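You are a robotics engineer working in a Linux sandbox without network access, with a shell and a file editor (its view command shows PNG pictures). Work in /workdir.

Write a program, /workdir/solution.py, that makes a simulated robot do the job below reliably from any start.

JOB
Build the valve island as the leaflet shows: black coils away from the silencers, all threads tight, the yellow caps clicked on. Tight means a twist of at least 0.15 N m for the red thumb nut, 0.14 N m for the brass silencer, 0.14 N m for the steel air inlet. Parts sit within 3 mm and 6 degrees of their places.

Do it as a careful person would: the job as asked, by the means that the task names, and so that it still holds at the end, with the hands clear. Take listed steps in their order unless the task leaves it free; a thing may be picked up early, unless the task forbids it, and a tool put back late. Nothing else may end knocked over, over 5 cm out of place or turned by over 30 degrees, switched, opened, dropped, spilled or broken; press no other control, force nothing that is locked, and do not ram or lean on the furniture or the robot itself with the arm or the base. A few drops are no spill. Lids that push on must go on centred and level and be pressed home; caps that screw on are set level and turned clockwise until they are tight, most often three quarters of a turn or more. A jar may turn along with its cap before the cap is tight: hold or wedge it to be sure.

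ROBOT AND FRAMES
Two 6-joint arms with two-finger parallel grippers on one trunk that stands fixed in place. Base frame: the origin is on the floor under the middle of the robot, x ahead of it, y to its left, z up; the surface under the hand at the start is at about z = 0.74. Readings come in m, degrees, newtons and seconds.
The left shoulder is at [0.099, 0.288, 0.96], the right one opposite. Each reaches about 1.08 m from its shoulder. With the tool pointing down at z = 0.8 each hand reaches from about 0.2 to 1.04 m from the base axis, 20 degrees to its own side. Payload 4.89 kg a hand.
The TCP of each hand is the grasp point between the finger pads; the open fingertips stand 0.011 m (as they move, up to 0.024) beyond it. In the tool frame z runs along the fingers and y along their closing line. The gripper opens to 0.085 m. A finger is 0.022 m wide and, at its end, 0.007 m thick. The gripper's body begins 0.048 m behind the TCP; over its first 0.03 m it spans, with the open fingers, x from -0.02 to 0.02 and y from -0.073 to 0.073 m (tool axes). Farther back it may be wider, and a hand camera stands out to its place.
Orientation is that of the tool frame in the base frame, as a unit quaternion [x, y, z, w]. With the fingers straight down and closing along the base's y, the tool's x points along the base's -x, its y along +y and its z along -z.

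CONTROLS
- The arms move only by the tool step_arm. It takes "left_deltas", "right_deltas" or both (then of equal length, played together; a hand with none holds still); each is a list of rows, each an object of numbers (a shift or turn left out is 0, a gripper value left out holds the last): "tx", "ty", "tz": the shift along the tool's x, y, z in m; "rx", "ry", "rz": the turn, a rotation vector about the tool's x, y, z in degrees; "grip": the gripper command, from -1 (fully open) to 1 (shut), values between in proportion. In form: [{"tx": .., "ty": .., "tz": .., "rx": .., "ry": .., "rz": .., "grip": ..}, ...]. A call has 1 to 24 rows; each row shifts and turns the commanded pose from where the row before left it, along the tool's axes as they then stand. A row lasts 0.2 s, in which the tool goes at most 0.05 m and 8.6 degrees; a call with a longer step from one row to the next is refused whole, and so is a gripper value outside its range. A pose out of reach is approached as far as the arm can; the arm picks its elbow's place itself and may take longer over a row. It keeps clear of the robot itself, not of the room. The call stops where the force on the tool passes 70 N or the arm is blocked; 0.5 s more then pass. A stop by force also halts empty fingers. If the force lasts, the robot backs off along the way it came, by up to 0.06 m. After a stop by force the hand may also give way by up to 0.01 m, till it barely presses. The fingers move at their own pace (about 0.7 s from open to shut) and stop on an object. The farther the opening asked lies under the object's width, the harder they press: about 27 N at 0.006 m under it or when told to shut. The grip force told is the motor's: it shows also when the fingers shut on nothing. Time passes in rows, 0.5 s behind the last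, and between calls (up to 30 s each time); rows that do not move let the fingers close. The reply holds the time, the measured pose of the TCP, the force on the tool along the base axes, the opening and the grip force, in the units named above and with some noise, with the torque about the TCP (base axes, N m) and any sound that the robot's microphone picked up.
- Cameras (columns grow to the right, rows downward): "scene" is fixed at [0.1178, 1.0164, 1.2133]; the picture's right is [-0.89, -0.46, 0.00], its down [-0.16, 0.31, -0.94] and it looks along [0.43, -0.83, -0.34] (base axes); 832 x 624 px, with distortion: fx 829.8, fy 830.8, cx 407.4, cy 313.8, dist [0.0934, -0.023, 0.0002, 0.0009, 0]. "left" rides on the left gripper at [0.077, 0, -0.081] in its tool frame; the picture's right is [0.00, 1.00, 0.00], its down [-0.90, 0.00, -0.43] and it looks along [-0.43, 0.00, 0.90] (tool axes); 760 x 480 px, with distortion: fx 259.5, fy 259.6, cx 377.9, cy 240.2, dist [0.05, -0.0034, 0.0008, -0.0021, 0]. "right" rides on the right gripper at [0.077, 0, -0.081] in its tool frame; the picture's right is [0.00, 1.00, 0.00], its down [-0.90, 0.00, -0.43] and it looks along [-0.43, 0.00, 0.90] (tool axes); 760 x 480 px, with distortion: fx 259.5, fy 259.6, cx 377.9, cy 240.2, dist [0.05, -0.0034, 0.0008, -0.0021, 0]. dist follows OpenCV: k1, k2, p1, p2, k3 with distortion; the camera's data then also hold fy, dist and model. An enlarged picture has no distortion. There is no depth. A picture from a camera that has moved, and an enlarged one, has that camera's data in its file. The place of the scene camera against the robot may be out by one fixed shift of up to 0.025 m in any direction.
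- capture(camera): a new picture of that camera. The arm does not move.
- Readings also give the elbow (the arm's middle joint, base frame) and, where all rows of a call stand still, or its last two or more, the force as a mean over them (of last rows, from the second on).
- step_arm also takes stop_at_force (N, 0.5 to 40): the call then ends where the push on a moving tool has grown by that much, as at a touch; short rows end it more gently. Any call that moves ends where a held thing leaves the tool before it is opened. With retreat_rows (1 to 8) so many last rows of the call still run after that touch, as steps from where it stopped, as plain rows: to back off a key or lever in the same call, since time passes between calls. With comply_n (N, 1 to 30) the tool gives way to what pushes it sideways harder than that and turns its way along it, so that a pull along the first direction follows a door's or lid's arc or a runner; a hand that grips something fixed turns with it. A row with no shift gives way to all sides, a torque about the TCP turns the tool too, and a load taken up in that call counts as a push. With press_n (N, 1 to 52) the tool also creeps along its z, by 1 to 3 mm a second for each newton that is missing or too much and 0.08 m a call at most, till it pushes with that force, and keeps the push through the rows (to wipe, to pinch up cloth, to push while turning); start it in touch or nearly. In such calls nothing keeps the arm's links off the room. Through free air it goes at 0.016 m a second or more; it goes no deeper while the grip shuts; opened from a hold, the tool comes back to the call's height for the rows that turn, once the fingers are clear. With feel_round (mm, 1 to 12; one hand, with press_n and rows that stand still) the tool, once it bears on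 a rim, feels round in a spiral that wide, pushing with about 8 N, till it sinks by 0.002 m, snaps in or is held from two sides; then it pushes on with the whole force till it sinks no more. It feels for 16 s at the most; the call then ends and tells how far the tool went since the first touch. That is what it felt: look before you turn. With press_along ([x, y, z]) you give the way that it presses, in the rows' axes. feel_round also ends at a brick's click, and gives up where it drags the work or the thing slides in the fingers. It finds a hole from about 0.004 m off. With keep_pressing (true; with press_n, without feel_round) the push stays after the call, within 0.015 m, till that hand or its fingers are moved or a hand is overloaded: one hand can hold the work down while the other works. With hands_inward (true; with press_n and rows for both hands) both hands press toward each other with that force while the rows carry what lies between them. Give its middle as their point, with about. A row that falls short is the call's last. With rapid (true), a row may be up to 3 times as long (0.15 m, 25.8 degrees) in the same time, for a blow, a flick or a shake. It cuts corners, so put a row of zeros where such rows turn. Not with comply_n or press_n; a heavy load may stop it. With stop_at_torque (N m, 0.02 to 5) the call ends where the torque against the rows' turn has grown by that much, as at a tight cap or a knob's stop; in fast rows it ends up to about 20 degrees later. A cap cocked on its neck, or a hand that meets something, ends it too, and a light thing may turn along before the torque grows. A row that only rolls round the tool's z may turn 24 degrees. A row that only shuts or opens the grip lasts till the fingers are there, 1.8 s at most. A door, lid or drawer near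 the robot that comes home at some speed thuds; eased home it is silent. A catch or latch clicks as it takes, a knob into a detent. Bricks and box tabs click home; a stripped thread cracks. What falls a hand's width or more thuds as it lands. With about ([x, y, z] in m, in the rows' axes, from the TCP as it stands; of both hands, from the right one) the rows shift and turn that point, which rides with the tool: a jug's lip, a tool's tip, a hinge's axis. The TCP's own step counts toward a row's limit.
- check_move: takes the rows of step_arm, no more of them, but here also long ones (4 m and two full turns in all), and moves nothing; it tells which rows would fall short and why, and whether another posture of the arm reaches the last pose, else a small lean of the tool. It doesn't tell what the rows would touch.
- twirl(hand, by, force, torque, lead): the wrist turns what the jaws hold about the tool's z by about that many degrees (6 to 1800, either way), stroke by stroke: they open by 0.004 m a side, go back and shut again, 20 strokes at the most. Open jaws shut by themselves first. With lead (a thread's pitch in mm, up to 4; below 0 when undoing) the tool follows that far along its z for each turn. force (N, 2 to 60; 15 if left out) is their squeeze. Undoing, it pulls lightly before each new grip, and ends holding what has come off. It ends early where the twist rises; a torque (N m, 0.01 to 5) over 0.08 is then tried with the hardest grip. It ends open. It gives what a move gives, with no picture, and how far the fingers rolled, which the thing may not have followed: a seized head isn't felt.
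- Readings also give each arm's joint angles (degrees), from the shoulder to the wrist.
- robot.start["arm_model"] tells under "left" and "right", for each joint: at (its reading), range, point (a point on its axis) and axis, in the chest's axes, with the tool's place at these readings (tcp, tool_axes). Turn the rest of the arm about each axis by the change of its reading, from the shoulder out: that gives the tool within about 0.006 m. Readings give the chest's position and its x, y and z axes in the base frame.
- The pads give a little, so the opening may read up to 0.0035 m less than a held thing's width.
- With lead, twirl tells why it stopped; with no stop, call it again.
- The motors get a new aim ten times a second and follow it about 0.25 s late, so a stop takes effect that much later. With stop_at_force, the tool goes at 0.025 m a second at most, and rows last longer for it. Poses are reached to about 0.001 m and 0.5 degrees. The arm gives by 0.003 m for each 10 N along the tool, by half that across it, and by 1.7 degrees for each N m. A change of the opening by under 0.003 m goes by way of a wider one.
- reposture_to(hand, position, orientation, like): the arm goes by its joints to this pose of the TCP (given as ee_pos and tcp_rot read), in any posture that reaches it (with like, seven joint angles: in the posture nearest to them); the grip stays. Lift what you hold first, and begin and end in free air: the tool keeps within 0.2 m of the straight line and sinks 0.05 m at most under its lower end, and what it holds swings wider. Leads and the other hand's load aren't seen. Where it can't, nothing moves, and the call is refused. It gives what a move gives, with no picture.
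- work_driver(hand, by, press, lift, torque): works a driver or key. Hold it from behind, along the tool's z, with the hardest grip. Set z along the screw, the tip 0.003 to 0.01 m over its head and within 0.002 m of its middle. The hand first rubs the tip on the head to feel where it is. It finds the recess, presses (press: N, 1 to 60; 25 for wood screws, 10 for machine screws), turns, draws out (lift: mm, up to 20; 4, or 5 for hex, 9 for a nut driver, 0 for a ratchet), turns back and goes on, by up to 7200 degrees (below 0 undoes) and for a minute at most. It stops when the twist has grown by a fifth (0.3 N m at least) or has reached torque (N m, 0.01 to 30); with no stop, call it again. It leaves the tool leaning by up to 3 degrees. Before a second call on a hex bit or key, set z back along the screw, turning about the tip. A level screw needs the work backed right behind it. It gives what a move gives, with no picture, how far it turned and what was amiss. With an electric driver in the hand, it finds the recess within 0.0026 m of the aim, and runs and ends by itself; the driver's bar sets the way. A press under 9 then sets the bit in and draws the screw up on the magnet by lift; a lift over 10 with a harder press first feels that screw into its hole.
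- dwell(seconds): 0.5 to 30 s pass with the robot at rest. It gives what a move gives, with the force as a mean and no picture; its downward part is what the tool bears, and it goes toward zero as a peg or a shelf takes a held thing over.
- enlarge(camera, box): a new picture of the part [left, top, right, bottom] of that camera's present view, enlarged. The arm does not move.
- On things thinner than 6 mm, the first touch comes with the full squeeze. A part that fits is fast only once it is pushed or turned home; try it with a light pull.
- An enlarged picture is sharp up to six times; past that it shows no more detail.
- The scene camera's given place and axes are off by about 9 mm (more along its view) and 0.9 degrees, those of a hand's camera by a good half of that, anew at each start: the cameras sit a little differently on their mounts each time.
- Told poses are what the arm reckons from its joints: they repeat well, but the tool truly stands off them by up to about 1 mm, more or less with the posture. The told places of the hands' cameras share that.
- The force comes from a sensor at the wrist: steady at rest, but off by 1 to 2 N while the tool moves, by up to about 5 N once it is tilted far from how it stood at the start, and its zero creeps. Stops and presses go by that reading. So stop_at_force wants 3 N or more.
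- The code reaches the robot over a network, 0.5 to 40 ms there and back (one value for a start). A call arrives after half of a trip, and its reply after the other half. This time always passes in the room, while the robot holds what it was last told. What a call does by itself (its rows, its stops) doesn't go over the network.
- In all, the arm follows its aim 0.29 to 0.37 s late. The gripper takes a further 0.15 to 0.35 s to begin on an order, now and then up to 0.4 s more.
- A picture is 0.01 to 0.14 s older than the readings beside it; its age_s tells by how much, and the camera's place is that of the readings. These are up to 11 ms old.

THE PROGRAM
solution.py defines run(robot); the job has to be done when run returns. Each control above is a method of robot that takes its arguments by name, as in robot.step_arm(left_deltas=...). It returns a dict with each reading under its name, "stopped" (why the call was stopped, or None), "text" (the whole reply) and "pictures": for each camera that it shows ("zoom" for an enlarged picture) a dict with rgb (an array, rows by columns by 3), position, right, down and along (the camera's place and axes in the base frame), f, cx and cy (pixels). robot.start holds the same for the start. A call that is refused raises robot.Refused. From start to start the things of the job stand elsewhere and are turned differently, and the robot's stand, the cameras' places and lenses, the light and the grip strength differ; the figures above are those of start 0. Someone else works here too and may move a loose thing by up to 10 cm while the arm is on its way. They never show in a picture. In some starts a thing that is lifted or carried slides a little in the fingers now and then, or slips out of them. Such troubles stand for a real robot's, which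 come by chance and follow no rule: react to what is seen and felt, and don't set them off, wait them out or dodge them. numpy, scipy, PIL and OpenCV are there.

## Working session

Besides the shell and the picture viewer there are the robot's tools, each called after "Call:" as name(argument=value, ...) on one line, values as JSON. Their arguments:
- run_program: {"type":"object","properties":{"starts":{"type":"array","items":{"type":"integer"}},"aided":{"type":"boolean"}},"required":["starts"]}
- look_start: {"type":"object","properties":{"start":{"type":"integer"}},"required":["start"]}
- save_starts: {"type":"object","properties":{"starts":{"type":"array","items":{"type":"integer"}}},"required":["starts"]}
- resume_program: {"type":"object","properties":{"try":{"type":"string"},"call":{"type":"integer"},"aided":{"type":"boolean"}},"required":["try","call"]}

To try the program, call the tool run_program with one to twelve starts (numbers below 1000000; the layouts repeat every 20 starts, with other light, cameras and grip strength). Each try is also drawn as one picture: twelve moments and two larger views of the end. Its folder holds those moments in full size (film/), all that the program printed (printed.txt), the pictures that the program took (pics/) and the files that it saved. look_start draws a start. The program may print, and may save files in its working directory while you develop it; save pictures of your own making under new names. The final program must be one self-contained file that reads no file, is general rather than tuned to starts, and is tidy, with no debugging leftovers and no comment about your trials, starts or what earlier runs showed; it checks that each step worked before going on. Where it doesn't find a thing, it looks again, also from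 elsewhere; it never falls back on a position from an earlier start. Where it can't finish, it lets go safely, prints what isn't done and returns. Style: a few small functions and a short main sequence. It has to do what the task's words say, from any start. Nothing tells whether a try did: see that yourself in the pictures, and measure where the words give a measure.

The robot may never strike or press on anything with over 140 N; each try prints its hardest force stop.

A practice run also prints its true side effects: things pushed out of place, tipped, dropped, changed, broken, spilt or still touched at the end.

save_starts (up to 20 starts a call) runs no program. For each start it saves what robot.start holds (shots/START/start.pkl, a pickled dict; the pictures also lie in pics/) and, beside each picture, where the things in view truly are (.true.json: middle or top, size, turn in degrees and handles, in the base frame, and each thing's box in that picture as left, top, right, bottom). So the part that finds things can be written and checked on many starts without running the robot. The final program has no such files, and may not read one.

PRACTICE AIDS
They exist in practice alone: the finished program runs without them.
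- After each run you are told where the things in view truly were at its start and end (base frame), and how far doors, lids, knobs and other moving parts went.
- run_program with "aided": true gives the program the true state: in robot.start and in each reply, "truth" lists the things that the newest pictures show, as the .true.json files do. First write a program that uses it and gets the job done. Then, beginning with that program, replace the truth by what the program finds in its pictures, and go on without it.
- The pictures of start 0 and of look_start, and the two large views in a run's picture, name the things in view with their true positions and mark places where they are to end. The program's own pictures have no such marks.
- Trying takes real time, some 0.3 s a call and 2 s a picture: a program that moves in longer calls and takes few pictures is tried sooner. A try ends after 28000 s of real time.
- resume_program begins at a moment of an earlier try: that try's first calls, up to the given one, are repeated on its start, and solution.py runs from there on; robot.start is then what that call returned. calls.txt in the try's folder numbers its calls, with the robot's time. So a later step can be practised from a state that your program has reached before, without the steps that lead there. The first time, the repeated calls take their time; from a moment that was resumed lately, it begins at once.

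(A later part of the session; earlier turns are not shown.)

```bash
cd /workdir && cat src/g_grips.py
```

```text
# ---------------------------------------------------------------- choosing a grip

DROP = 0.003                    # how far above the table a thing may be let go, if the fingers touch down first


@dataclass
class Plan:
    """How a hand takes a thing and where it brings it."""
    hand: Hand
    thing: Thing
    grip: np.ndarray            # the tool's pose in the thing's frame
    width: int                  # of the thing between the jaws, in mm
    opening: int                # of the jaws on their way down, in mm
    goal: np.ndarray = None     # the thing's pose at the end
    final: bool = True          # the goal is its place on the island, not a free spot on the way


def straight_grips(kind):
    """Grips along the thing's own z, or nearly so for the sake of reach, each with its width and its rank."""
    ranks = list(dict.fromkeys(hold[1:] for hold in kind.holds))
    for (yaw, width, aside, z), side, slant in product(kind.holds, (90, 270), (0, 4, -4)):
        tips = turn(z=yaw + side) @ shift(aside * MM, 0, (z + abs(slant) / 4) * MM) @ DOWN @ turn(y=slant)
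        yield tips @ shift(z=-fingertip(width * MM)), width, ranks.index((width, aside, z)) + 3 * abs(slant)


def slanting_grips(thing):
    """Grips that slant about the line between the jaws, each with its width; the firmest first."""
    kind, grips = thing.kind, []
    for (yaw, width), side in product(dict.fromkeys(hold[:2] for hold in kind.holds), (90, 270)):
        core = shift(z=kind.core * MM) @ turn(z=yaw + side) @ DOWN
        for slant, depth, aside in product(range(-145, 146, 10), (8, 5, 2, 0), (0, 1.5, -1.5, 3, -3, 6, -6)):
            grip = core @ turn(y=slant) @ shift(aside * MM, 0, depth * MM - fingertip(width * MM))
            tool = thing.pose @ grip
            if abs(tool[2, 1]) < 0.65 and tilt(tool) > 120:
                grips.append((-tilt(tool) / 15 - depth + abs(aside) / 4 + 20 * abs(tool[2, 1]), grip, width))
    return [entry[1:] for entry in sorted(grips, key=lambda entry: entry[0])]


def backed(tool, distance):
    """The tool pose raised without a shift along the line between the jaws."""
    return frame(unit(UP - tool[2, 1] * tool[:3, 1]) * distance) @ tool


def has_room(hand, tool, openings, heights, margin):
    return (hand.reaches(tool) and hand.reaches(backed(tool, 0.04))
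            and all(heights.clear(carry(tool, hand_cloud(opening)), margin) for opening in openings))


def way_in(hand, tool, width, heights):
    """The opening with which the jaws get round a thing there, and how tight that is; None if they do not."""
    for tight, (spare, margin) in enumerate(((14, 8), (12, 4), (8, 2), (5, 1))):
        opening = min(width + spare, WIDE_OPEN)
        if has_room(hand, tool, (width, opening), heights, margin):
            return opening, tight
    return None, None


def goal_for(plan, place, step, heights):
    """The place, turned about its z by that multiple of step which suits the arm best; None if there is no room."""
    goals = sorted((place @ turn(z=yaw) for yaw in range(0, 360, step)),
                   key=lambda goal: abs(plan.hand.wrist(goal @ plan.grip)[1]))
    return next((goal for goal in goals
                 if has_room(plan.hand, goal @ plan.grip, (plan.width, plan.width + 6), heights, 2)), None)


def direct_plan(hands, things, place, bench):
    """The best way to take one of the things straight to the place."""
    plans, floor = [], bench.floor()
    for thing in things:
        heights = bench.heights(without=thing)
        for hand, (grip, width, rank) in product(hands, straight_grips(thing.kind)):
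            tool = thing.pose @ grip
            opening, tight = way_in(hand, tool, width, heights) if tilt(tool) > 150 else (None, None)
            if opening:
                cost = rank + 1.5 * tight + abs(hand.wrist(tool)[1]) / 120 + 2 * apart(tool, hand.pose) - tilt(tool) / 10
                plans.append((cost, Plan(hand, thing, grip, width, opening)))
    for _, plan in sorted(plans, key=lambda entry: entry[0]):
        plan.goal = goal_for(plan, place, plan.thing.kind.repeat or 15, floor)
        if plan.goal is not None:
            return plan


def free_spot(hand, kind, grip, width, rest, heights, near):
    """A pose on the bare table, within easy reach, where the hand can set the thing down lying that way."""
    spots = np.array(list(product(np.arange(0.42, 0.72, 0.02), np.arange(-0.4, 0.41, 0.02), [TABLE])))
    spots = spots[heights.under(spots, 55) < TABLE + MM]
    for spot, yaw in product(spots[np.argsort(norm(spots - (0.55, near, TABLE), axis=1))][:100:10], range(0, 360, 30)):
        goal = frame(spot) @ turn(z=yaw) @ kind.resting(rest)
        if (has_room(hand, shift(z=DROP) @ goal @ grip, (width, min(width + 14, WIDE_OPEN)), heights, 8)
                and heights.clear(carry(shift(z=MM) @ goal, kind.model.cloud), 15)):
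            return goal


def staging_plan(hands, things, place, bench):
    """A way to set one of the things on a free spot: upright if that can be, else lying handier than it does."""
    for tipped, thing in product((0, 12, -12, 90, -90), things):
        heights, kind = bench.heights(without=thing), thing.kind
        for (grip, width), hand in product(slanting_grips(thing), hands):
            rest = spin(grip[:3, 1] * np.radians(tipped))
            lying = kind.resting(rest)
            if (tilt(rest @ grip) > 120 and carry(lying, kind.model.points)[:, 2].max() < 0.04
                    and carry(lying @ grip, hand_cloud(width))[:, 2].min() > -DROP):
                opening, _ = way_in(hand, thing.pose @ grip, width, heights)
                goal = opening and free_spot(hand, kind, grip, width, rest, heights, place[1, 3])
                if goal is not None:
                    return Plan(hand, thing, grip, width, opening, goal, final=False)


def best_plan(hands, things, place, bench):
    return direct_plan(hands, things, place, bench) or staging_plan(hands, things, place, bench)


def grip_on(hands, kind, place):
    """The hand and the grip for turning a part that stands on its thread, as upright as the reach allows."""
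    options = [(rank + abs(hand.wrist(place @ grip)[1]) / 120 + 2 * apart(place, hand.pose), hand, grip)
               for hand, (grip, _, rank) in product(hands, straight_grips(kind))
               if hand.reaches(place @ grip) and hand.reaches(backed(place @ grip, 0.04))]
    if not options:
        raise Setback(f"the {kind.name} is out of reach")
    return min(options, key=lambda option: option[0])[1:]
```

```bash
cd /workdir && cat src/h_steps.py
```

```text
# ---------------------------------------------------------------- finding and taking a part

def around(point, half, below=0.02, above=0.02):
    return point + np.array(list(product((-half, half), (-half, half), (-below, above))))


def inspect(hand, bench, spot, half, yaw=0.0):
    """Finds afresh what lies round the spot, from two pictures a little apart, and gives it."""
    heights = bench.heights()
    hand.jaws(WIDE_OPEN)
    for height, turned in product((0.07, 0.11, 0.15), (0, 45, -45, 90, -90, 180)):
        stand = hand.drawn_in(facing(spot + UP * (height + half / 2), yaw + turned))
        stands = [stand @ shift(y=np.copysign(0.07, (hand.base - stand[:3, 3]) @ stand[:3, 1])), stand]
        if all(hand.reaches(stand) and heights.clear(carry(stand, hand.cloud), 15, 0.02) for stand in stands):
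            views = []
            for stand in stands:
                hand.travel(stand, heights)
                views.append(hand.look(around(spot, half)))
            return bench.update(views[::-1])
    raise Setback("no clear view")


def make_way(hands, hand):
    for other in hands:
        if other is not hand:
            park(other)


def candidates(hands, bench, kind):
    """The loose parts of this kind that are to be dealt with first. If one is missing, the table is searched anew."""
    if sum(thing.kind is kind for thing in bench.loose) < bench.lacking(kind):
        make_way(hands, None)
        bench.update([view for hand in hands for view in overview(hand, 0.04 * (-1) ** bench.setbacks)])
    things, island = [thing for thing in bench.loose if thing.kind is kind], Heights([bench.island])
    if not things:
        raise Setback(f"no {kind.name} is to be seen")
    return [thing for thing in things if thing.score == PRESUMED or island.under(thing.cloud).max() > TABLE] or things


def choose(hands, bench, part):
    """A plan for a part of this kind that has just been seen from near."""
    kind, place = part.kind, bench.island.pose @ part.pose
    for _ in range(5):
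        things = candidates(hands, bench, kind)
        plan = best_plan(hands, things, place, bench)
        spot = (plan.thing if plan else things[bench.setbacks % len(things)]).middle
        hand = plan.hand if plan else min(hands, key=lambda hand: norm(hand.base - spot))
        yaw = heading((plan.thing.pose @ plan.grip)[:, 1]) - 90 if plan else 90 * bench.setbacks
        make_way(hands, hand)
        things = [seen for seen in inspect(hand, bench, spot, kind.model.radius + 0.035, yaw) if seen.kind is kind]
        near = [thing for thing in things if norm((thing.middle - spot)[:2]) < 0.03]
        if near:
            plan = direct_plan([hand], near, place, bench) or best_plan(hands, near, place, bench)
            if not plan:
                raise Setback(f"no grip on the {kind.name} leaves room for the hand")
            make_way(hands, plan.hand)
            return plan
        if not things:
            inspect(hand, bench, spot, kind.model.radius + 0.13, yaw)
    raise Setback(f"the {kind.name} is not where it seemed to be")


def take(plan, bench):
    hand, thing = plan.hand, plan.thing
    tool = thing.pose @ plan.grip
    hand.jaws(plan.opening)
    hand.travel(backed(tool, 0.04), bench.heights())
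    if hand.move(tool, 0.003, settle=1, stop_at_force=6):
        raise Setback(f"the fingers met something at the {thing.kind.name}")
    hand.jaws(0)
    if not -4 < hand.opening - plan.width < 2.5:
        hand.jaws(plan.opening)
        raise Setback(f"the jaws missed the {thing.kind.name}")
    bench.sighted.remove(thing)
    hand.load = Thing(thing.kind, frame((inv(hand.pose) @ tool)[:3, 3] * (1, 0, 1)) @ inv(plan.grip))
    if hand.move(backed(tool, 0.04), 0.005, stop_at_force=20):
        hand.jaws(plan.opening)
        raise Setback(f"the {thing.kind.name} does not come free")


def let_go(hand, spare):
    """Opens the jaws by so many millimetres and draws them back."""
    hand.jaws(hand.opening + spare)
    hand.move(backed(hand.pose, 0.05), 0.015)


def set_down(hand, bench, goal):
    kind, tool = hand.load.kind, goal @ inv(hand.load.pose)
    hand.travel(backed(tool, 0.03), bench.heights())
    hand.move(backed(tool, -0.003), 0.002, stop_at_force=4)
    bench.sighted.append(Thing(kind, goal, PRESUMED))
    let_go(hand, 14)


def recover(hand, bench):
    """Leaves the hand empty and in free air, and notes where its load has gone."""
    if hand.holds():
        kind, grip, width = hand.load.kind, inv(hand.load.pose), hand.opening
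        goal = free_spot(hand, kind, grip, width, frame(axes=(hand.pose @ hand.load.pose)[:3, :3]), bench.heights(), hand.pose[1, 3])
        if goal is not None:
            return set_down(hand, bench, goal)
    if hand.load:
        way = (hand.pose - hand.came_from)[:3, 3]       # a loss is felt only when the fingers have shut
        fallen = Thing(hand.load.kind, frame(-unit(way) * min(norm(way), 0.16)) @ hand.pose @ hand.load.pose)
        bench.sighted.append(Thing(fallen.kind, bench.floor().settled(fallen.kind.model, fallen.pose), PRESUMED))
        hand.load = None
    if hand.pose[2, 3] < 0.9:
        hand.move(hand.drawn_in(backed(hand.pose, 0.05)), 0.015)


# ---------------------------------------------------------------- mounting a part

def refit_load(hand, view):
    """Finds how the load sits in the jaws. Of the poses that fit, one that has not slid or tipped is likelier."""
    kind, axes, fits = hand.load.kind, view.tool[:3, :3], []
    pads = shift(z=fingertip(hand.told("opening")) - 0.005)
    for down, tipped in product(np.arange(0, 0.011, 0.002), range(-15, 16, 3 if kind is BAR else 15)):
        pose = view.tool @ shift(z=down) @ pads @ turn(y=tipped) @ inv(pads) @ hand.load.pose
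        fit = fitted(Thing(kind, pose), [view], IN_HAND, 0.004, axes, 0.35)
        aside = (fit.middle - carry(view.tool, hand.load.middle)) @ axes[:, 0] / MM
        fits.append((fit.score - 0.02 * min(aside ** 2, 9) - 0.05 * bool(down or tipped) - down - abs(tipped) / 1000, fit))
    load = max(fits, key=lambda entry: entry[0])[1]
    if load.score < 0.45:
        raise Setback(f"the {kind.name} sits badly in the jaws")
    hand.load = Thing(kind, inv(view.tool) @ load.pose, load.score)
    return load


def follow_island(hand, bench, view, screens):
    bench.refit_island(view, screens)
    if bench.island.score < PLAIN:
        bench.island = find_island(hand, bench.island)
        raise Setback("the island was not where it had been")


def aim(hand, bench, place):
    """Sees the load and the island in one picture; gives the tool pose that brings the load to its place."""
    kind, goal = hand.load.kind, bench.island.pose @ place
    view = hand.look(np.vstack([carry(hand.pose, hand.load.cloud), carry(goal, kind.model.points),
                                around(goal[:3, 3], 0.05, 0.01, 0)]))
    load = refit_load(hand, view)
    screens = Thing(kind, inv(bench.island.pose) @ load.pose).solids
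    follow_island(hand, bench, view, screens)
    if kind is CAP:
        valve = next(part for part in bench.mounted if part.contains(place[:3, 3] - 0.01 * UP))
        place = bench.refit_part(valve, view, FLAT, screens).pose @ shift(0, COIL_PIN * MM, 0.03)
    goal = bench.island.pose @ place
    if not kind.repeat:
        goal[:3, :3] = (swing(load.pose[:3, 2], UP) @ load.pose)[:3, :3]
    tool = goal @ inv(hand.load.pose)
    if tilt(tool) < 165 or not bench.floor().clear(carry(tool, hand_cloud(hand.opening)), 0, -0.002):
        raise Setback(f"the {kind.name} has slid too far in the jaws")
    return tool


def lower(hand, tool):
    """Feels the load down its pins; tells whether it got home, or to the start of its thread."""
    kind = hand.load.kind
    hand.home_in(shift(z=kind.entry * MM + 0.002) @ tool)
    hand.move(shift(z=-0.004) @ tool, 0.0015, stop_at_force=8)
    if kind is CAP and not hand.heard("snap") and (hand.pose - tool)[2, 3] < 0.005:
        hand.move(shift(z=-0.008) @ tool, 0.001, stop_at_force=25)
    note('left', (hand.pose - tool)[:3, 3] * 1e3, hand.heard('snap'))
    return hand.heard("snap") or -3 < (hand.pose - tool)[2, 3] / MM - kind.thread < 2


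def insert(hand, bench, place):
    kind = hand.load.kind
    tool = bench.island.pose @ place @ inv(hand.load.pose)
    for aside in (0, 0, 0.001, -0.001):
        hand.travel(hand.drawn_in(backed(tool, kind.entry * MM + 0.02)), bench.heights())
        tool = aim(hand, bench, place) @ shift(aside)
        if lower(hand, tool):
            return let_go(hand, 6)
        hand.go(shift(z=kind.entry * MM + 0.01) @ tool)
    raise Setback(f"the {kind.name} does not go on")


def examine(hand, bench, part, freedom, lifts):
    """The part as a new picture shows it, at one of these heights above its place."""
    place = bench.island.pose @ part.pose
    view = hand.look(np.vstack([carry(place, part.kind.model.points), around(place[:3, 3], 0.06, 0.01, 0)]))
    follow_island(hand, bench, view, part.solids)
    return best(bench.refit_part(part, view, freedom, lift=lift) for lift in lifts)


def confirm(hand, bench, part):
    """Adds the part to the island if it is seen on its pins, from here or from a little higher up and aside."""
    for _ in range(2):
        seen = examine(hand, bench, part, FLAT, [part.kind.thread * MM])
        note('confirm', round(bench.island.score, 2), round(seen.score, 2), (seen.middle - part.middle) * 1e3)
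        if seen.score > 0.45 and norm((seen.middle - part.middle)[:2]) < 0.002:
            return bench.add(part if part.kind.thread else seen)
        hand.go(hand.drawn_in(shift(z=0.03) @ hand.pose @ turn(z=-np.copysign(45, hand.wrist(hand.pose)[1]))), settle=2)
    bench.sighted.append(Thing(part.kind, bench.island.pose @ part.pose, PRESUMED))
    raise Setback(f"the {part.kind.name} does not sit in its place")


def mount(hands, bench, part):
    """Brings a part to its pins, by way of a free spot if it needs a new grip."""
    for _ in range(4):
        plan = choose(hands, bench, part)
        take(plan, bench)
        if plan.final:
            insert(plan.hand, bench, inv(bench.island.pose) @ plan.goal)
            return confirm(plan.hand, bench, part)
        set_down(plan.hand, bench, plan.goal)
    raise Setback(f"the {part.kind.name} does not stand up")


def height_of(hand, bench, part):
    """How far a part on its thread stands above its place."""
    seen = examine(hand, bench, part, ON_A_PIN, np.arange(-2, part.kind.thread + 2, 1.5) * MM)
    note('height', round(bench.island.score, 2), round(seen.score, 2), (seen.middle - part.middle) * 1e3)
    if seen.score < PLAIN:
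        raise Setback(f"the {part.kind.name} is not to be seen on its thread")
    return (seen.pose - part.pose)[2, 3]


def screw(hands, bench, part, gap=-np.inf):
    """Turns a part down its thread till it is tight, or till only the gap is left under it."""
    kind, tight = part.kind, False
    hand, grip = grip_on(hands, kind, bench.island.pose @ part.pose)
    make_way(hands, hand)
    hand.jaws(36)
    hand.travel(backed(bench.island.pose @ part.pose @ grip, 0.04), bench.heights())
    for _ in range(8):
        height = height_of(hand, bench, part)
        if tight and height < 0.002 or height < gap + 0.0003:
            return let_go(hand, 0)
        if hand.move(shift(z=height) @ bench.island.pose @ part.pose @ grip, 0.003, stop_at_force=6):
            raise Setback(f"the fingers met something at the {kind.name}")
        tight = hand.twirl(min((height - gap) / MM / kind.pitch * 360, 720), kind.pitch)
    raise Setback(f"the {kind.name} does not come tight")


def clamp(hands, bench, nuts):
    """Tightens the nuts by turns, so that the bar stays level."""
    for nut in nuts[::-1] * 2:
        screw(hands, bench, nut)


# ---------------------------------------------------------------- the job

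def steps():
    """What there is to do, in order: the words for it, the function and its details."""
    yield "look the table over", survey
    nuts = [part for part in JOB if part.kind is NUT]
    for part in JOB:
        yield f"put on a {part.kind.name}", mount, part
        if part.kind is NUT:
            yield "run a thumb nut down", screw, part, 0.4 * MM
        elif part.kind.thread:
            yield f"tighten a {part.kind.name}", screw, part
        if part is nuts[-1]:
            yield "tighten the thumb nuts", clamp, nuts


def persist(hands, bench, step, *details):
    """Does the step, and does it anew after a setback; tells whether it got done."""
    for attempt in range(10):
        try:
            for hand in hands if attempt else ():
                recover(hand, bench)
            step(hands, bench, *details)
            return True
        except Setback as setback:
            print(f"Setback: {setback}.")
            bench.setbacks += 1
    return False


def withdraw(hands, bench):
    for hand in hands:
        recover(hand, bench)
        park(hand)


def run(robot):
    hands, bench, pending = [Hand(robot, "left"), Hand(robot, "right")], Bench(), list(steps())
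    while pending and persist(hands, bench, *pending[0][1:]):
        pending.pop(0)
    persist(hands, bench, withdraw)
    for words, *_ in pending:
        print(f"Not done: {words}.")
```

```bash
cd /workdir && cat src/c_vision.py
```

```text
# ---------------------------------------------------------------- pictures

TABLE_BLUE = np.array([0.822, 1.0, 1.195])
FREE = np.array([0.02, 0.02, 0.01, 0.3, 0.3, 0.3])      # how far a fit may shift (m) and turn (rad) a thing
RESTING = np.array([0.02, 0.02, 0.002, 0.1, 0.1, 0.3])
FLAT = np.array([0.02, 0.02, 1e-5, 1e-5, 1e-5, 0.3])
ON_A_PIN = np.array([0.0003, 0.0003, 0.01, 1e-5, 1e-5, 1e-5])
IN_HAND = np.array([0.004, 0.0003, 0.002, 0.01, 0.15, 0.01])


def ramp(values, low, high):
    return np.clip((values - low) / (high - low), 0, 1)


def paint_match(rgb, paint):
    """From 0 to 1: how well white-balanced colours agree with a paint."""
    mean = rgb.mean(-1) + 4
    red, blue = (rgb[..., 0] - rgb[..., 1]) / mean, (rgb[..., 2] - rgb[..., 1]) / mean
    if paint == "red":
        return ramp(red + blue, 0.1, 0.3) * ramp(red, 0.1, 0.25)
    if paint == "blue":
        return ramp(0.524 * red + 0.476 * blue, 0.035, 0.075) * ramp(blue - red, 0.15, 0.3)
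    if paint in ("green", "teal"):
        greener = ramp(blue / np.minimum(red, -0.01), 0.35, 0.55)
        return ramp(-red, 0.22, 0.36) * ramp(-blue, -0.1, 0) * (greener if paint == "green" else 1 - greener)
    if paint in ("yellow", "brass"):
        browner = ramp(-red / np.minimum(blue, -0.01), 0.3, 0.5)
        warm = ramp(-blue, 0.15, 0.35) * ramp(red, -0.1, 0) * ramp(red + blue, 0.3, 0.1)
        return warm * (0.6 + 0.4 * (browner if paint == "brass" else 1 - browner))
    tint = ramp(abs(red + blue), 0.16, 0.08)
    if paint == "paper":
        return tint * ramp(red - blue, 0.02, 0.08)
    return tint * ramp(abs(blue - red), *((0.6, 0.45) if paint == "metal" else (0.25, 0.13)))


class View:
    """A picture with its pinhole camera; clear marks the pixels that are not covered by the gripper."""

    def __init__(self, rgb, clear, pose, focal, centre):
        self.rgb, self.clear, self.pose, self.focal, self.centre = rgb, clear, pose, focal, np.array(centre)

    @property
    def eye(self):
        return self.pose[:3, 3]

    def project(self, points):
        seen = (points - self.eye) @ self.pose[:3, :3]
        return seen[..., :2] / np.maximum(seen[..., 2:], 1e-3) * self.focal + self.centre

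    def cast(self, pixels, height):
        """Where the rays of these pixels reach that height."""
        flat = (np.asarray(pixels, float) - self.centre) / self.focal
        rays = flat @ self.pose[:3, :2].T + self.pose[:3, 2]
        return self.eye + rays * (height - self.eye[2]) / rays[..., 2:]

    def pixel_size(self, point):
        return (point - self.eye) @ self.pose[:3, 2] / self.focal

    def sample(self, image, points):
        pixels = self.project(points).astype(np.float32).reshape(len(points), -1, 2)
        return cv2.remap(image, pixels, None, cv2.INTER_LINEAR).reshape(points.shape[:-1] + image.shape[2:])

    def shows(self, points):
        return self.sample(self.clear, points) == 255

    def share(self, thing):
        """How much of the thing is in view."""
        return self.shows(carry(thing.pose, thing.kind.model.edges[::7, :3])).mean()

    def colours(self, points):
        return self.sample(self.rgb, points)

    def cover(self, mask, solids, pose, value, margin):
        """Draws the solids' silhouettes into the mask, wider by the margin (pixels)."""
        for solid in solids:
            outline = cv2.convexHull(self.project(carry(pose, solid.points)).clip(-9999, 9999).astype(np.int32))
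            cv2.fillConvexPoly(mask, outline, value)
            cv2.polylines(mask, [outline], True, value, 2 * margin + 1)

    def outline(self, model, pose, most=900):
        """The model's outline; edges that fall on one line of the picture share their weight."""
        points, across, length = model.outline(pose, self.eye, most)
        flat = self.project(points) * self.pixel_size(points.mean(0))
        ways = unit(self.project(points + across * MM) - self.project(points))
        gaps = flat[:, None] - flat
        close = np.exp(-((gaps * ways).sum(2) / (0.8 * MM)) ** 2 - (gaps ** 2).sum(2) / (5 * MM) ** 2)
        return points, across, length / (close @ length + 2 * MM)

    def edge_offsets(self, points, across, reach):
        """For each point, how far across lies the likeliest edge, and how plain it is (0 to 1)."""
        pixel = self.pixel_size(points.mean(0))
        steps = np.arange(-int(reach / pixel) - 3, int(reach / pixel) + 4) * pixel
        colours = self.colours(points[:, None] + across[:, None] * steps[:, None])
        slope = norm(colours[:, 2:] - colours[:, :-2], axis=2) / (colours.mean((1, 2))[:, None] + 30)
        before, here, after, steps = slope[:, :-2], slope[:, 1:-1], slope[:, 2:], steps[2:-2]
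        plain = here ** 2 / (here ** 2 + 0.08 ** 2) * (here >= before) * (here > after)
        best = (plain * here ** 0.3 * np.exp(-(steps / max(reach, pixel)) ** 2)).argmax(1)
        before, here, after, plain = (a[np.arange(len(best)), best] for a in (before, here, after, plain))
        between = 0.5 * (after - before) / np.maximum(2 * here - before - after, 1e-6)
        return steps[best] + between.clip(-0.5, 0.5) * pixel, plain


def refine(model, pose, views, freedom=FREE, reach=0.004, axes=np.eye(3)):
    """Moves the pose till the model's edges lie on those in the views. Freedom is along and about the axes."""
    moved = np.zeros(6)
    for reach in np.geomspace(reach, 0.0006, 8):
        middle, rows, offsets, weights = carry(pose, model.middle), [], [], []
        for view in views:
            points, across, length = model.outline(pose, view.eye, 3000)
            offset, plain = view.edge_offsets(points, across, reach)
            rows.append(np.hstack([across @ axes, np.cross(points - middle, across) @ axes]))
            offsets.append(offset)
            weights.append(plain * view.shows(points) * length / 0.01 / (view.pixel_size(middle) + reach / 4) ** 2)
        rows, offsets, weights, step = np.vstack(rows), np.hstack(offsets), np.hstack(weights), np.zeros(6)
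        for _ in range(4):
            weighted = rows.T * weights / (1 + ((offsets - rows @ step) / (reach / 2)) ** 2) ** 2
            step = np.linalg.solve(weighted @ rows + np.diag(freedom ** -2), weighted @ offsets - moved / freedom ** 2)
        moved += step
        pose = frame(middle + axes @ step[:3]) @ spin(axes @ step[3:]) @ frame(-middle) @ pose
    return pose


def agreement(model, pose, view):
    """From 0 to 1: how well edges and colours bear the pose out; and the share of the model that is in view."""
    points, across, length = view.outline(model, pose)
    shown = length * view.shows(points)
    if shown.sum() < 0.08 * length.sum():
        return 0.0, 0.0
    slack = max(0.7 * MM, view.pixel_size(points.mean(0)))
    offset, plain = view.edge_offsets(points, across, slack)
    edges = np.average(plain * np.exp(-0.5 * (offset / slack) ** 2), weights=shown)
    points, paints, facing = model.faces(pose, view.eye)
    colours, facing = view.colours(points), facing * view.shows(points)
    matches = [np.average(paint_match(colours[paints == p], p), weights=facing[paints == p]) for p in set(paints[facing > 0])]
    return edges * np.mean(matches or 0), shown.sum() / length.sum()


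def score(model, pose, views, enough=0.7):
    """The mean agreement, marked down if less than enough of the model is in view."""
    values, shares = np.transpose([agreement(model, pose, view) for view in views])
    return values @ shares / max(shares.sum(), enough)


class TopView(View):
    """Views redrawn as seen straight down from eye, true at one height; where they overlap, the first wins."""

    def __init__(self, views, eye, middle, half, pixel):
        size, focal = int(2 * half / pixel), (eye[2] - middle[2]) / pixel
        centre = size / 2 + (eye - middle)[:2] * (1, -1) / pixel
        super().__init__(np.zeros((size, size, 3), np.float32), np.zeros((size, size), np.uint8),
                         frame(eye, np.diag([1.0, -1.0, -1.0])), focal, centre)
        ground = self.cast(np.dstack(np.meshgrid(np.arange(size), np.arange(size))), middle[2])
        self.pixel, self.maps = pixel, {}
        source = np.zeros((size, size), np.uint8)
        for number, view in enumerate(views, 1):
            new = view.shows(ground) & (source == 0)
            smooth = cv2.GaussianBlur(view.rgb, (0, 0), 0.4 * pixel / view.pixel_size(middle).clip(0.1 * MM))
            self.rgb[new], source[new] = view.sample(smooth, ground)[new], number
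        self.clear[(source > 0) & (cv2.morphologyEx(source, cv2.MORPH_GRADIENT, np.ones((3, 3))) == 0)] = 255

    def map(self, key):
        """For a paint, where it is; for a number, where edges cross that eighth of a half turn."""
        if key not in self.maps:
            if isinstance(key, str):
                found = paint_match(self.rgb, key)
            else:
                c, s = np.float32([np.cos(key * np.pi / 8), np.sin(key * np.pi / 8)])
                dx, dy = cv2.Sobel(self.rgb, -1, 1, 0), cv2.Sobel(self.rgb, -1, 0, 1)
                slope = (norm(c * dx + s * dy, axis=2) - norm(c * dy - s * dx, axis=2)).clip(0)
                found = cv2.GaussianBlur(slope / (slope + 0.5 * self.rgb.mean(2) + 15) * (self.clear > 0), (0, 0), 0.9)
            self.maps[key] = found.astype(np.float32) * (self.clear > 0)
        return self.maps[key]

    def tally(self, keys, points, weights, reach):
        """The weighted mean of the points' maps, for every shift of the points by up to reach pixels."""
        total = np.zeros((2 * reach + 1, 2 * reach + 1), np.float32)
        corners = self.project(points).round().astype(int).clip(reach, len(self.clear) - reach - 1) - reach
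        for key, (u, v), weight in zip(keys, corners, np.float32(weights / weights.sum())):
            total += weight * self.map(key)[v:v + len(total), u:u + len(total)]
        return total

    def best_shift(self, model, pose, reach):
        """The pose slid by up to reach to where it agrees best, and a measure of that."""
        reach = int(reach / self.pixel)
        points, across, length = self.outline(model, pose, 130 if model.radius < 0.1 else 500)
        ways = self.project(points + across * MM) - self.project(points)
        eighths = np.round(np.arctan2(ways[:, 1], ways[:, 0]) / np.pi * 8).astype(int) % 8
        total = self.tally(eighths.tolist(), points, length, reach)
        points, paints, facing = model.faces(pose, self.eye, 50 if model.radius < 0.1 else 200)
        share = {paint: facing[paints == paint].sum() for paint in set(paints)}
        total *= self.tally(paints.tolist(), points, facing / [share[paint] for paint in paints], reach) ** 2
        v, u = np.unravel_index(total.argmax(), total.shape)
        return total[v, u], shift((u - reach) * self.pixel, (reach - v) * self.pixel) @ pose


def guess(kind, rest, spot, reach, top, yaws=(-180, 180)):
    """The pose near the spot in which a thing that lies this way agrees best with the top view, with a measure."""
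    span = kind.repeat if tilt(rest) % 180 < 1 else 360
    turns = np.arange(yaws[0], min(yaws[1], yaws[0] + span + 0.1), np.degrees(3.5 * top.pixel / kind.model.radius))
    return max((top.best_shift(kind.model, frame(spot) @ turn(z=yaw) @ kind.resting(rest), reach) for yaw in turns),
               key=lambda found: found[0])


def search(kind, spot, reach, views, yaws=(-180, 180)):
    """The best match for a big flat thing that stands on the table within reach of the spot."""
    level = spot + UP * kind.solids[0].points[:, 2].max()
    eye = spot + 30 * UP if len(views) > 1 else views[0].eye
    top = TopView(views, eye, level, reach + kind.model.radius * 1.2 + 0.01, 2 * MM)
    return fitted(Thing(kind, guess(kind, np.eye(4), spot, reach, top, yaws)[1]), views, FLAT, 0.008)


def identify(kind, spot, views, floor):
    """The best match near the spot for a part of this kind, in any way that it may rest on the floor there."""
    pixel, reach = np.clip(kind.model.radius / 30, MM, 2 * MM), kind.model.radius * 0.6 + 0.015
    views, spot = nearest_first(views, spot)[:3], np.r_[spot[:2], floor.under(spot[None])]
    level = spot + UP * kind.solids[0].points[:, 2].max()
    top = TopView(views, views[0].eye, level, reach + kind.model.radius * 1.2 + 0.02, pixel)
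    guesses = [guess(kind, rest, spot, reach, top) for rest in (np.eye(4), *kind.rests)]
    poses = [pose for measure, pose in guesses if measure >= 0.6 * max(found[0] for found in guesses)]
    for pose in poses[:]:
        settled = floor.settled(kind.model, pose)
        if apart(settled, pose) > 0.002:
            poses.append(top.best_shift(kind.model, settled, 0.012)[1])
    found = max((fitted(Thing(kind, pose), views, RESTING, 4 * pixel) for pose in poses), key=likelihood)
    return leaned(found, views, floor) if norm(views[0].eye - spot) < 0.3 else found


def leaned(thing, views, floor):
    """The thing, tipped about for as long as that mends a poor fit: it may lean on something."""
    while 0.25 < thing.score < 0.72:
        middle = thing.middle
        moves = [*(frame(middle) @ turn(*angles) @ frame(-middle) for angles in np.vstack([np.eye(3), -np.eye(3)]) * 8),
                 *(frame(unit(views[0].eye - middle) * nearer) for nearer in (0.004, -0.004))]
        fits = [fitted(Thing(thing.kind, move @ thing.pose), views, FREE, 0.003) for move in moves]
        fits = [fit for fit in fits if fit.score > thing.score + 0.03 and floor.clear(fit.cloud, 0, -0.003)]
        if not fits:
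            break
        thing = best(fits)
    return thing


def nearest_first(views, spot):
    """The views in the order of how well they show the spot and what is round it."""
    ring = spot + np.array(list(product((-0.04, 0, 0.04), (-0.04, 0, 0.04), (0.0, 0.03))))
    return sorted(views, key=lambda view: norm(view.eye - spot) - view.shows(ring).mean())


def best(things):
    return max(things, key=lambda thing: thing.score)


def likelihood(thing):
    """Things seldom stand on their heads."""
    return thing.score * (0.75 if tilt(thing.pose) > 135 else 1)


def fitted(thing, views, freedom, reach=0.004, axes=np.eye(3), enough=0.7):
    views = [view for view in views if view.share(thing) > 0.2] or views
    pose = refine(thing.kind.model, thing.pose, views, freedom, reach, axes)
    if not thing.kind.repeat:       # of a round thing's equal poses, the one with a level y
        pose = frame(pose[:3, 3]) @ turn(z=heading(pose[:, 2])) @ turn(y=tilt(pose))
    return Thing(thing.kind, pose, score(thing.kind.model, pose, views, enough))


def blobs(view, paint, free):
    """The middle pixels of the patches in this paint, largest first."""
    pixel = (view.eye[2] - TABLE) / view.focal
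    match, least = paint_match(view.rgb, paint), 0.008 if paint in ("grey", "pale") else 0.002
    if paint == "pale":
        light, side = cv2.GaussianBlur(view.rgb[..., 1], (0, 0), 1.5), int(0.04 / pixel)
        match *= cv2.morphologyEx(light, cv2.MORPH_TOPHAT, np.ones((side, side))) > 0.12 * light
    patches = cv2.morphologyEx((match > 0.45) * free, cv2.MORPH_OPEN, np.ones((int(least / pixel) + 1,) * 2))
    _, _, stats, middles = cv2.connectedComponentsWithStats(patches)
    areas = stats[1:, cv2.CC_STAT_AREA] * pixel ** 2
    return [middles[i + 1] for i in np.argsort(-areas) if areas[i] > 5e-5 + 4 * least ** 2]
```

```bash
cd /workdir && cat src/d_hand.py src/e_bench.py src/f_survey.py
```

```text
# ---------------------------------------------------------------- an arm

TIGHT = 0.22                    # N m, with a margin over what the job asks for


class Setback(Exception):
    """A step did not work out."""


def camera_pose(picture):
    axes = np.column_stack([picture["right"], picture["down"], picture["along"]])
    return frame(picture["position"], Rotation.from_matrix(axes).as_matrix())


def white_balance(rgb):
    """The gains that give the table, the bluest large surface in view, its known tint."""
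    colours = cv2.blur(rgb, (5, 5))[::4, ::4].reshape(-1, 3) + 1.0
    colours = colours[colours.sum(1) > 120]
    blueness = colours[:, 2] / colours[:, 0]
    table = colours[blueness > np.percentile(blueness, 65)]
    return np.float32(TABLE_BLUE / np.median(table / table[:, 1:2], 0))


def row(step):
    values = [*step[:3, 3], *Rotation.from_matrix(step[:3, :3]).as_rotvec(degrees=True)]
    return dict(zip(("tx", "ty", "tz", "rx", "ry", "rz"), map(float, values)))


class Hand:
    """One arm with its gripper and its camera."""

    def __init__(self, robot, side):
        self.robot, self.side, self.reading = robot, side, robot.start
        self.outward = 1 if side == "left" else -1
        self.base = np.add(robot.start["chest position"], robot.start["arm_model"][side]["point"][0])
        self.lens = robot.start["pictures"][side]
        self.gains, self.size = white_balance(self.lens["rgb"]), np.array(self.lens["rgb"].shape[1::-1])
        self.mount = self.told_mount = inv(self.pose) @ camera_pose(self.lens)
        self.load = None            # the thing in the jaws, with its pose in the tool frame
        self.came_from = self.pose

    @property
    def pose(self):
        return frame(self.told("ee_pos"), Rotation.from_quat(self.told("tcp_rot")).as_matrix())

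    @property
    def opening(self):
        """In whole millimetres."""
        return round(self.told("opening") / MM)

    @property
    def cloud(self):
        """Points on the hand and on its load, in the tool frame."""
        points = hand_cloud(self.opening)
        return np.vstack([points, self.load.cloud]) if self.load else points

    def told(self, name):
        return self.reading[f"{self.side}_{name}"]

    def heard(self, sound):
        return any(line.startswith("heard") and sound in line for line in self.reading["text"].splitlines())

    def call(self, control, **arguments):
        try:
            return getattr(self.robot, control)(**arguments)
        except self.robot.Refused as refusal:
            raise Setback(f"{control} was refused: {refusal}") from None

    def holds(self):
        return self.load and self.told("opening") > 0.008 and "left the tool" not in (self.reading["stopped"] or "")

    def wrist(self, pose):
        """Whether the arm can take this pose, and the angle of its last joint there."""
        along = pose[:3, 2]
        centre = pose[:3, 3] - 0.2425 * along - self.base
        azimuth = np.arctan2(centre[1], centre[0]) + self.outward * np.arcsin(0.134 / max(norm(centre[:2]), 0.2))
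        across = np.array([-np.sin(azimuth), np.cos(azimuth), 0])
        link = unit(np.cross(along, across))
        joint = centre - 0.1 * link
        roll = np.degrees(np.arctan2(link @ pose[:3, 1], -link @ pose[:3, 0]))
        stretch = norm(joint - across * (joint @ across))
        return (0.22 < stretch < 0.815 and abs(along @ across) < 0.87 and abs(roll) < 168
                and joint[2] + self.base[2] > TABLE + 0.16 and pose[1, 3] * self.outward > -0.25), roll

    def reaches(self, pose):
        return self.wrist(pose)[0]

    def drawn_in(self, pose):
        """The pose, moved towards the shoulder till the arm reaches it."""
        inward = unit((self.base - pose[:3, 3]) * (1, 1, 0))
        poses = [frame(inward * step) @ pose for step in np.arange(0, 0.2, 0.005)]
        return next(filter(self.reaches, poses), pose)

    def path(self, start, goal, stride=0.045):
        """Poses along a straight line, turning the way that the last joint has room for."""
        lean = Rotation.from_matrix(swing(start[:3, 2], goal[:3, 2])[:3, :3]).as_rotvec()
        twist = heading((inv(spin(lean) @ start) @ goal)[:, 0])
        twist += 360 * round((self.wrist(goal)[1] - self.wrist(start)[1] - twist) / 360)
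        count = int(max(apart(start, goal) / stride, np.hypot(twist, np.degrees(norm(lean))) / 8)) + 1
        return [frame(start[:3, 3] + (goal - start)[:3, 3] * t, (spin(lean * t) @ start @ turn(z=twist * t))[:3, :3])
                for t in np.linspace(0, 1, count + 1)]

    def play(self, rows, **options):
        """Runs the rows; tells why they were stopped, if they were."""
        for first in range(0, len(rows), 24):
            self.came_from = self.pose
            self.reading = self.call("step_arm", **{f"{self.side}_deltas": rows[first:first + 24]}, **options)
            if self.load and not self.holds():
                raise Setback(f"the {self.load.kind.name} slipped out of the {self.side} hand")
            if self.reading["stopped"]:
                break
        return self.reading["stopped"]

    def move(self, goal, stride=0.045, settle=0, **options):
        poses = self.path(self.pose, goal, stride)
        return self.play([row(inv(a) @ b) for a, b in zip(poses, poses[1:])] + [{}] * settle, **options)

    def go(self, goal, settle=0):
        """Moves through free air."""
        stopped = self.move(goal, settle=settle)
        if stopped or apart(self.pose, goal) > 0.008:
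            raise Setback(f"the {self.side} arm fell short: {stopped}")

    def home_in(self, goal):
        """Goes there, and then takes out the play of the joints by halves."""
        self.go(goal)
        for _ in range(4):
            if norm((goal - self.pose)[:2, 3]) > 0.00035:
                self.play([{name: value / 2 for name, value in row(inv(self.pose) @ goal).items()}])

    def travel(self, goal, heights):
        """Goes up, across and down, by the lowest way that is clear, and comes to rest."""
        start, cloud = self.pose, self.cloud
        for rise, by_robot in product(np.arange(0, 0.25, 0.025), (False, True)):
            height = max(start[2, 3], goal[2, 3]) + rise
            stops = [self.drawn_in(shift(z=height - end[2, 3]) @ end) for end in (start, goal)]
            stops[1:1] = [shift(min(0.55 - stop[0, 3], 0)) @ stop for stop in stops] * by_robot
            poses = [pose for a, b in zip(stops, stops[1:]) for pose in self.path(a, b, 0.02)]
            if all(self.reaches(pose) and heights.clear(carry(pose, cloud), 15, 0.015) for pose in poses):
                for stop in stops:
                    if apart(stop, self.pose) > 0.004 and apart(stop, goal) > 0.004 or angle_between(stop, self.pose) > 2:
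                        self.go(stop)
                return self.go(goal, settle=2)
        raise Setback(f"no clear way for the {self.side} arm")

    def jaws(self, opening_mm):
        self.load = None
        self.play([{"grip": 1 - 2 * min(opening_mm / WIDE_OPEN, 1)}])

    def twirl(self, degrees, pitch):
        """Screws in what is between the jaws; tells whether it has come tight."""
        self.reading = self.call("twirl", hand=self.side, by=float(degrees), force=15, torque=TIGHT, lead=pitch)
        return "rose to the torque asked for" in (self.reading["stopped"] or "")

    def look(self, points=None, box=(188, 50, 568, 290)):
        """An enlarged picture of the points, or else of the box."""
        if points is not None:
            lens = View(None, None, self.pose @ self.mount, self.lens["f"], (self.lens["cx"], self.lens["cy"]))
            pixels = lens.project(points)
            box = [*(pixels.min(0) - 20).clip(0, self.size - 80), *(pixels.max(0) + 20).clip(80, self.size)]
        picture = self.call("enlarge", camera=self.side, box=[int(edge) for edge in box])["pictures"]["zoom"]
        tool = frame(self.told("ee_pos"), (camera_pose(picture) @ inv(self.told_mount))[:3, :3])
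        view = View(cv2.GaussianBlur(picture["rgb"] * self.gains, (0, 0), 0.8),
                    np.full(picture["rgb"].shape[:2], 255, np.uint8),
                    tool @ self.mount, picture["f"], (picture["cx"], picture["cy"]))
        view.tool = tool
        view.cover(view.clear, fingers(self.opening).solids, tool, 0, int(view.focal / 100) + 1)
        return view


# ---------------------------------------------------------------- what is on the table

PLAIN = 0.35                    # the least score at which a thing counts as seen
PRESUMED = 1.0                  # the score of a thing that was let go somewhere and has not been seen since


class Bench:
    """What is known of the table: the fixtures, the island as far as it is built, and the loose parts."""

    def __init__(self):
        self.island, self.fixtures, self.sighted = None, [], []
        self.mounted = []           # with their poses on the island
        self.setbacks = 0           # counted, so that a new try differs from the last

    def lacking(self, kind):
        """How many parts of this kind are still to be mounted."""
        return sum(part.kind is kind for part in JOB[len(self.mounted):])

    @property
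    def loose(self):
        """Of the things sighted, the likeliest, as many as there can be."""
        ranked = sorted(self.sighted, key=likelihood, reverse=True)
        return [thing for number, thing in enumerate(ranked)
                if sum(other.kind is thing.kind for other in ranked[:number]) < self.lacking(thing.kind)]

    def floor(self):
        return Heights([*self.fixtures, self.island])

    def heights(self, without=None):
        return Heights([thing for thing in (*self.fixtures, self.island, *self.loose) if thing is not without])

    def find_fixtures(self, views):
        self.fixtures = []
        for kind, marks, spot in FIXTURES:
            found = search(Kind(kind.name, marks, kind.paint), np.array(spot), 0.2, nearest_first(views, spot), (-12, 13))
            self.fixtures.append(Thing(kind, found.pose, found.score))

    def unexplained(self, view, paint, known):
        """The pixels where a patch of this paint would be a part that is not known yet."""
        free, mats, leaflet = view.clear.copy(), self.fixtures[:2], self.fixtures[2]
        for thing in (*self.fixtures, self.island, *known):
            solids = thing.kind.solids[paint == "pale" and thing in mats:]
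            if paint not in ("grey", "pale") and thing is not leaflet:
                solids = [solid for solid in solids if solid.paint in (paint, LOOKALIKES.get(paint), None)
                          and thing not in mats]
            margin = (0.015 if thing is leaflet else 0.004) / max(view.pixel_size(thing.pose[:3, 3]), 0.2 * MM)
            view.cover(free, solids, thing.pose, 0, int(margin))
        return free

    def update(self, views):
        """Finds afresh the loose parts that the views show, and gives them."""
        shown = [thing for thing in self.sighted if max(view.share(thing) for view in views) > 0.8]
        unseen = self.sighted = [thing for thing in self.sighted if thing not in shown]
        floor, doubtful = self.floor(), set(unseen) - set(self.loose)
        table_middle = np.mean([mat.middle[1] for mat in self.fixtures[:2]])
        for (paint, kinds), view in product(TELLTALES.items(), views):
            kinds = [kind for kind in kinds if self.lacking(kind)]
            for pixel in blobs(view, paint, self.unexplained(view, paint, set(self.sighted) - doubtful)) if kinds else ():
                ray = view.cast(pixel, TABLE + np.arange(0.1, 0, -0.002)[:, None])
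                spot = ray[np.argmax(ray[:, 2] < floor.under(ray) + 0.015)]
                if abs(spot[1] - table_middle) < 0.58 and 0.25 < spot[0] < 1.15:
                    self.admit(max((identify(kind, spot, views, floor) for kind in kinds), key=likelihood))
        for thing in shown:
            self.admit(fitted(thing, nearest_first(views, thing.middle)[:3], RESTING))
            if self.lacking(thing.kind) and not any(other.contains(thing.middle) and other.score > 0.6 for other in self.sighted):
                self.admit(identify(thing.kind, thing.middle, views, floor))
        return [thing for thing in self.loose if thing not in unseen]

    def admit(self, new):
        """Of things that claim one spot, the likeliest is kept."""
        rivals = [thing for thing in self.sighted if thing.contains(new.middle, MM) or new.contains(thing.middle, MM)]
        mounted = any(part.contains(carry(inv(self.island.pose), new.middle), 0) for part in self.mounted)
        if new.score > PLAIN and not mounted and all(likelihood(new) > likelihood(thing) for thing in rivals):
            self.sighted = [thing for thing in self.sighted if thing not in rivals] + [new]

    def refit_island(self, view, screens=()):
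        model = Model([solid for solid in self.island.kind.solids if solid not in screens], screens)
        pose = refine(model, self.island.pose, [view], FLAT, 0.003)
        self.island = Thing(self.island.kind, pose, score(model, pose, [view], 0.1))

    def refit_part(self, part, view, freedom, screens=(), lift=0.0):
        """A part on the island, or so far above its place, as the view shows it, with its pose on the island."""
        model = Model(part.solids, [*self.island.kind.solids, *screens])
        pose = refine(model, shift(z=lift) @ self.island.pose, [view], freedom, 0.002)
        return Thing(part.kind, inv(self.island.pose) @ pose @ part.pose, score(model, pose, [view], 0.3))

    def add(self, part):
        self.mounted.append(part)
        self.island = Thing(Kind("island", self.island.kind.solids + part.solids, "metal"), self.island.pose)


# ---------------------------------------------------------------- looking round

def facing(position, yaw=0.0, pitch=0.0):
    """A tool pose with the fingers down; at yaw 0 the camera is on the robot's side."""
    return frame(position) @ turn(z=yaw) @ DOWN @ turn(y=pitch)


def rise(hand):
    """Up to where nothing on the table is in the way."""
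    if hand.pose[2, 3] < 1.0:
        hand.go(hand.drawn_in(shift(z=1.02 - hand.pose[2, 3]) @ hand.pose))


def park(hand):
    aside = facing((0.42, 0.6 * hand.outward, 1.06))
    if apart(hand.pose, aside) > 0.02:
        rise(hand)
        hand.go(aside)


def overview(hand, offset=0.0):
    """Pictures of this hand's half of the table, from well above everything on it."""
    views = []
    for x, y in ((0.42, 0.5), (0.6, 0.5), (0.78, 0.5), (0.76, 0.17), (0.6, 0.17), (0.42, 0.17)):
        hand.move(hand.drawn_in(facing((x - offset, (y - offset) * hand.outward, 1.08))), settle=2)
        views.append(hand.look())
    park(hand)
    return views


def sight(view, island, reach):
    """The island as this view alone has it, however the camera may sit on its mount."""
    yaw, loosely = heading(island.pose[:, 0]), FREE * (1, 1, 2, 0.07, 0.07, 1)
    spread = 4 if reach < 0.05 else 40
    found = search(island.kind, np.r_[island.middle[:2], TABLE], reach, [view], (yaw - spread, yaw + spread + 1))
    poses = [frame(unit(view.eye - found.middle) * nearer) @ found.pose for nearer in (-0.012, 0, 0.012)]
    return best(fitted(Thing(island.kind, pose), [view], loosely, 0.006) for pose in poses)


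def calibrate(hand, pose, wide_views):
    """Finds how the camera really sits on the hand, from views of the manifold's ports; gives the manifold's pose."""
    ports, sightings = np.array([port.middle for port in PORTS.solids]), []
    above = carry(pose, (0, -0.015, 0.16))
    straight = heading(above - hand.base)
    for turned, pitch, aside in ((0, 0, 0), (-90, 0, 0), (-155, -20, 0), (0, 0, 0.08), (90, 0, 0), (0, 22, 0)):
        tool = facing(above, straight + turned, pitch) @ shift(np.sin(np.radians(pitch)) * 0.15, aside)
        hand.go(hand.drawn_in(tool), settle=2)
        view = hand.look(carry(pose, MANIFOLD.solids[0].points))
        seen = sight(view, Thing(MANIFOLD, pose), 0.03)
        if seen.score > 0.55:
            exact = refine(PORTS, seen.pose, [view], FREE * (1, 1, 1, 0.02, 0.02, 1), 0.001)
            sightings.append((view, carry(inv(view.pose) @ exact, ports)))
    if len(sightings) < 4:
        raise Setback("the manifold is not where it seemed to be")

    def unpack(x):
        return hand.told_mount @ frame(x[:3]) @ spin(x[3:6]), pose @ frame(x[6:9]) @ spin((0, 0, x[9]))

    def misfit(x):
        mount, manifold = unpack(x)
        pairs = [(carry(inv(view.tool @ mount) @ manifold, ports), seen) for view, seen in sightings]
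        errors = [(a[:, :2] * b[:, 2:] / a[:, 2:] - b[:, :2]).ravel() / 0.0002 for a, b in pairs]
        return np.concatenate([*errors, x[3:6] / 0.01, (manifold[2:3, 3] - TABLE) / 0.0002])

    result = least_squares(misfit, np.zeros(10), loss="soft_l1", x_scale=0.01)
    hand.mount, pose = unpack(result.x)
    for view in wide_views:
        view.pose = view.tool @ hand.mount
    return pose


def find_island(hand, island):
    """The island near where it is thought to be, from a view that shows all of it."""
    above = np.r_[island.middle[:2], 1.06] - (0.03, 0, 0)
    rise(hand)
    hand.go(hand.drawn_in(facing(above, heading(above - hand.base))), settle=2)
    found = sight(hand.look(box=(140, 0, 620, 300)), island, 0.12)
    return Thing(island.kind, frame(np.r_[found.pose[:2, 3], TABLE]) @ turn(z=heading(found.pose[:, 0])), found.score)


def survey(hands, bench):
    """Looks the table over and calibrates the cameras on the manifold."""
    for hand in hands:
        park(hand)
    views = {hand: overview(hand) for hand in hands}
    spots = {hand: np.array([0.65, 0.1 * hand.outward, TABLE]) for hand in hands}
    bench.island = best(search(MANIFOLD, spot, 0.25, nearest_first(views[hand], spot)) for hand, spot in spots.items())
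    for hand in hands:
        bench.island = Thing(MANIFOLD, calibrate(hand, find_island(hand, bench.island).pose, views[hand]))
        park(hand)
    views = sum(views.values(), [])
    bench.find_fixtures(views)
    bench.update(views)
```

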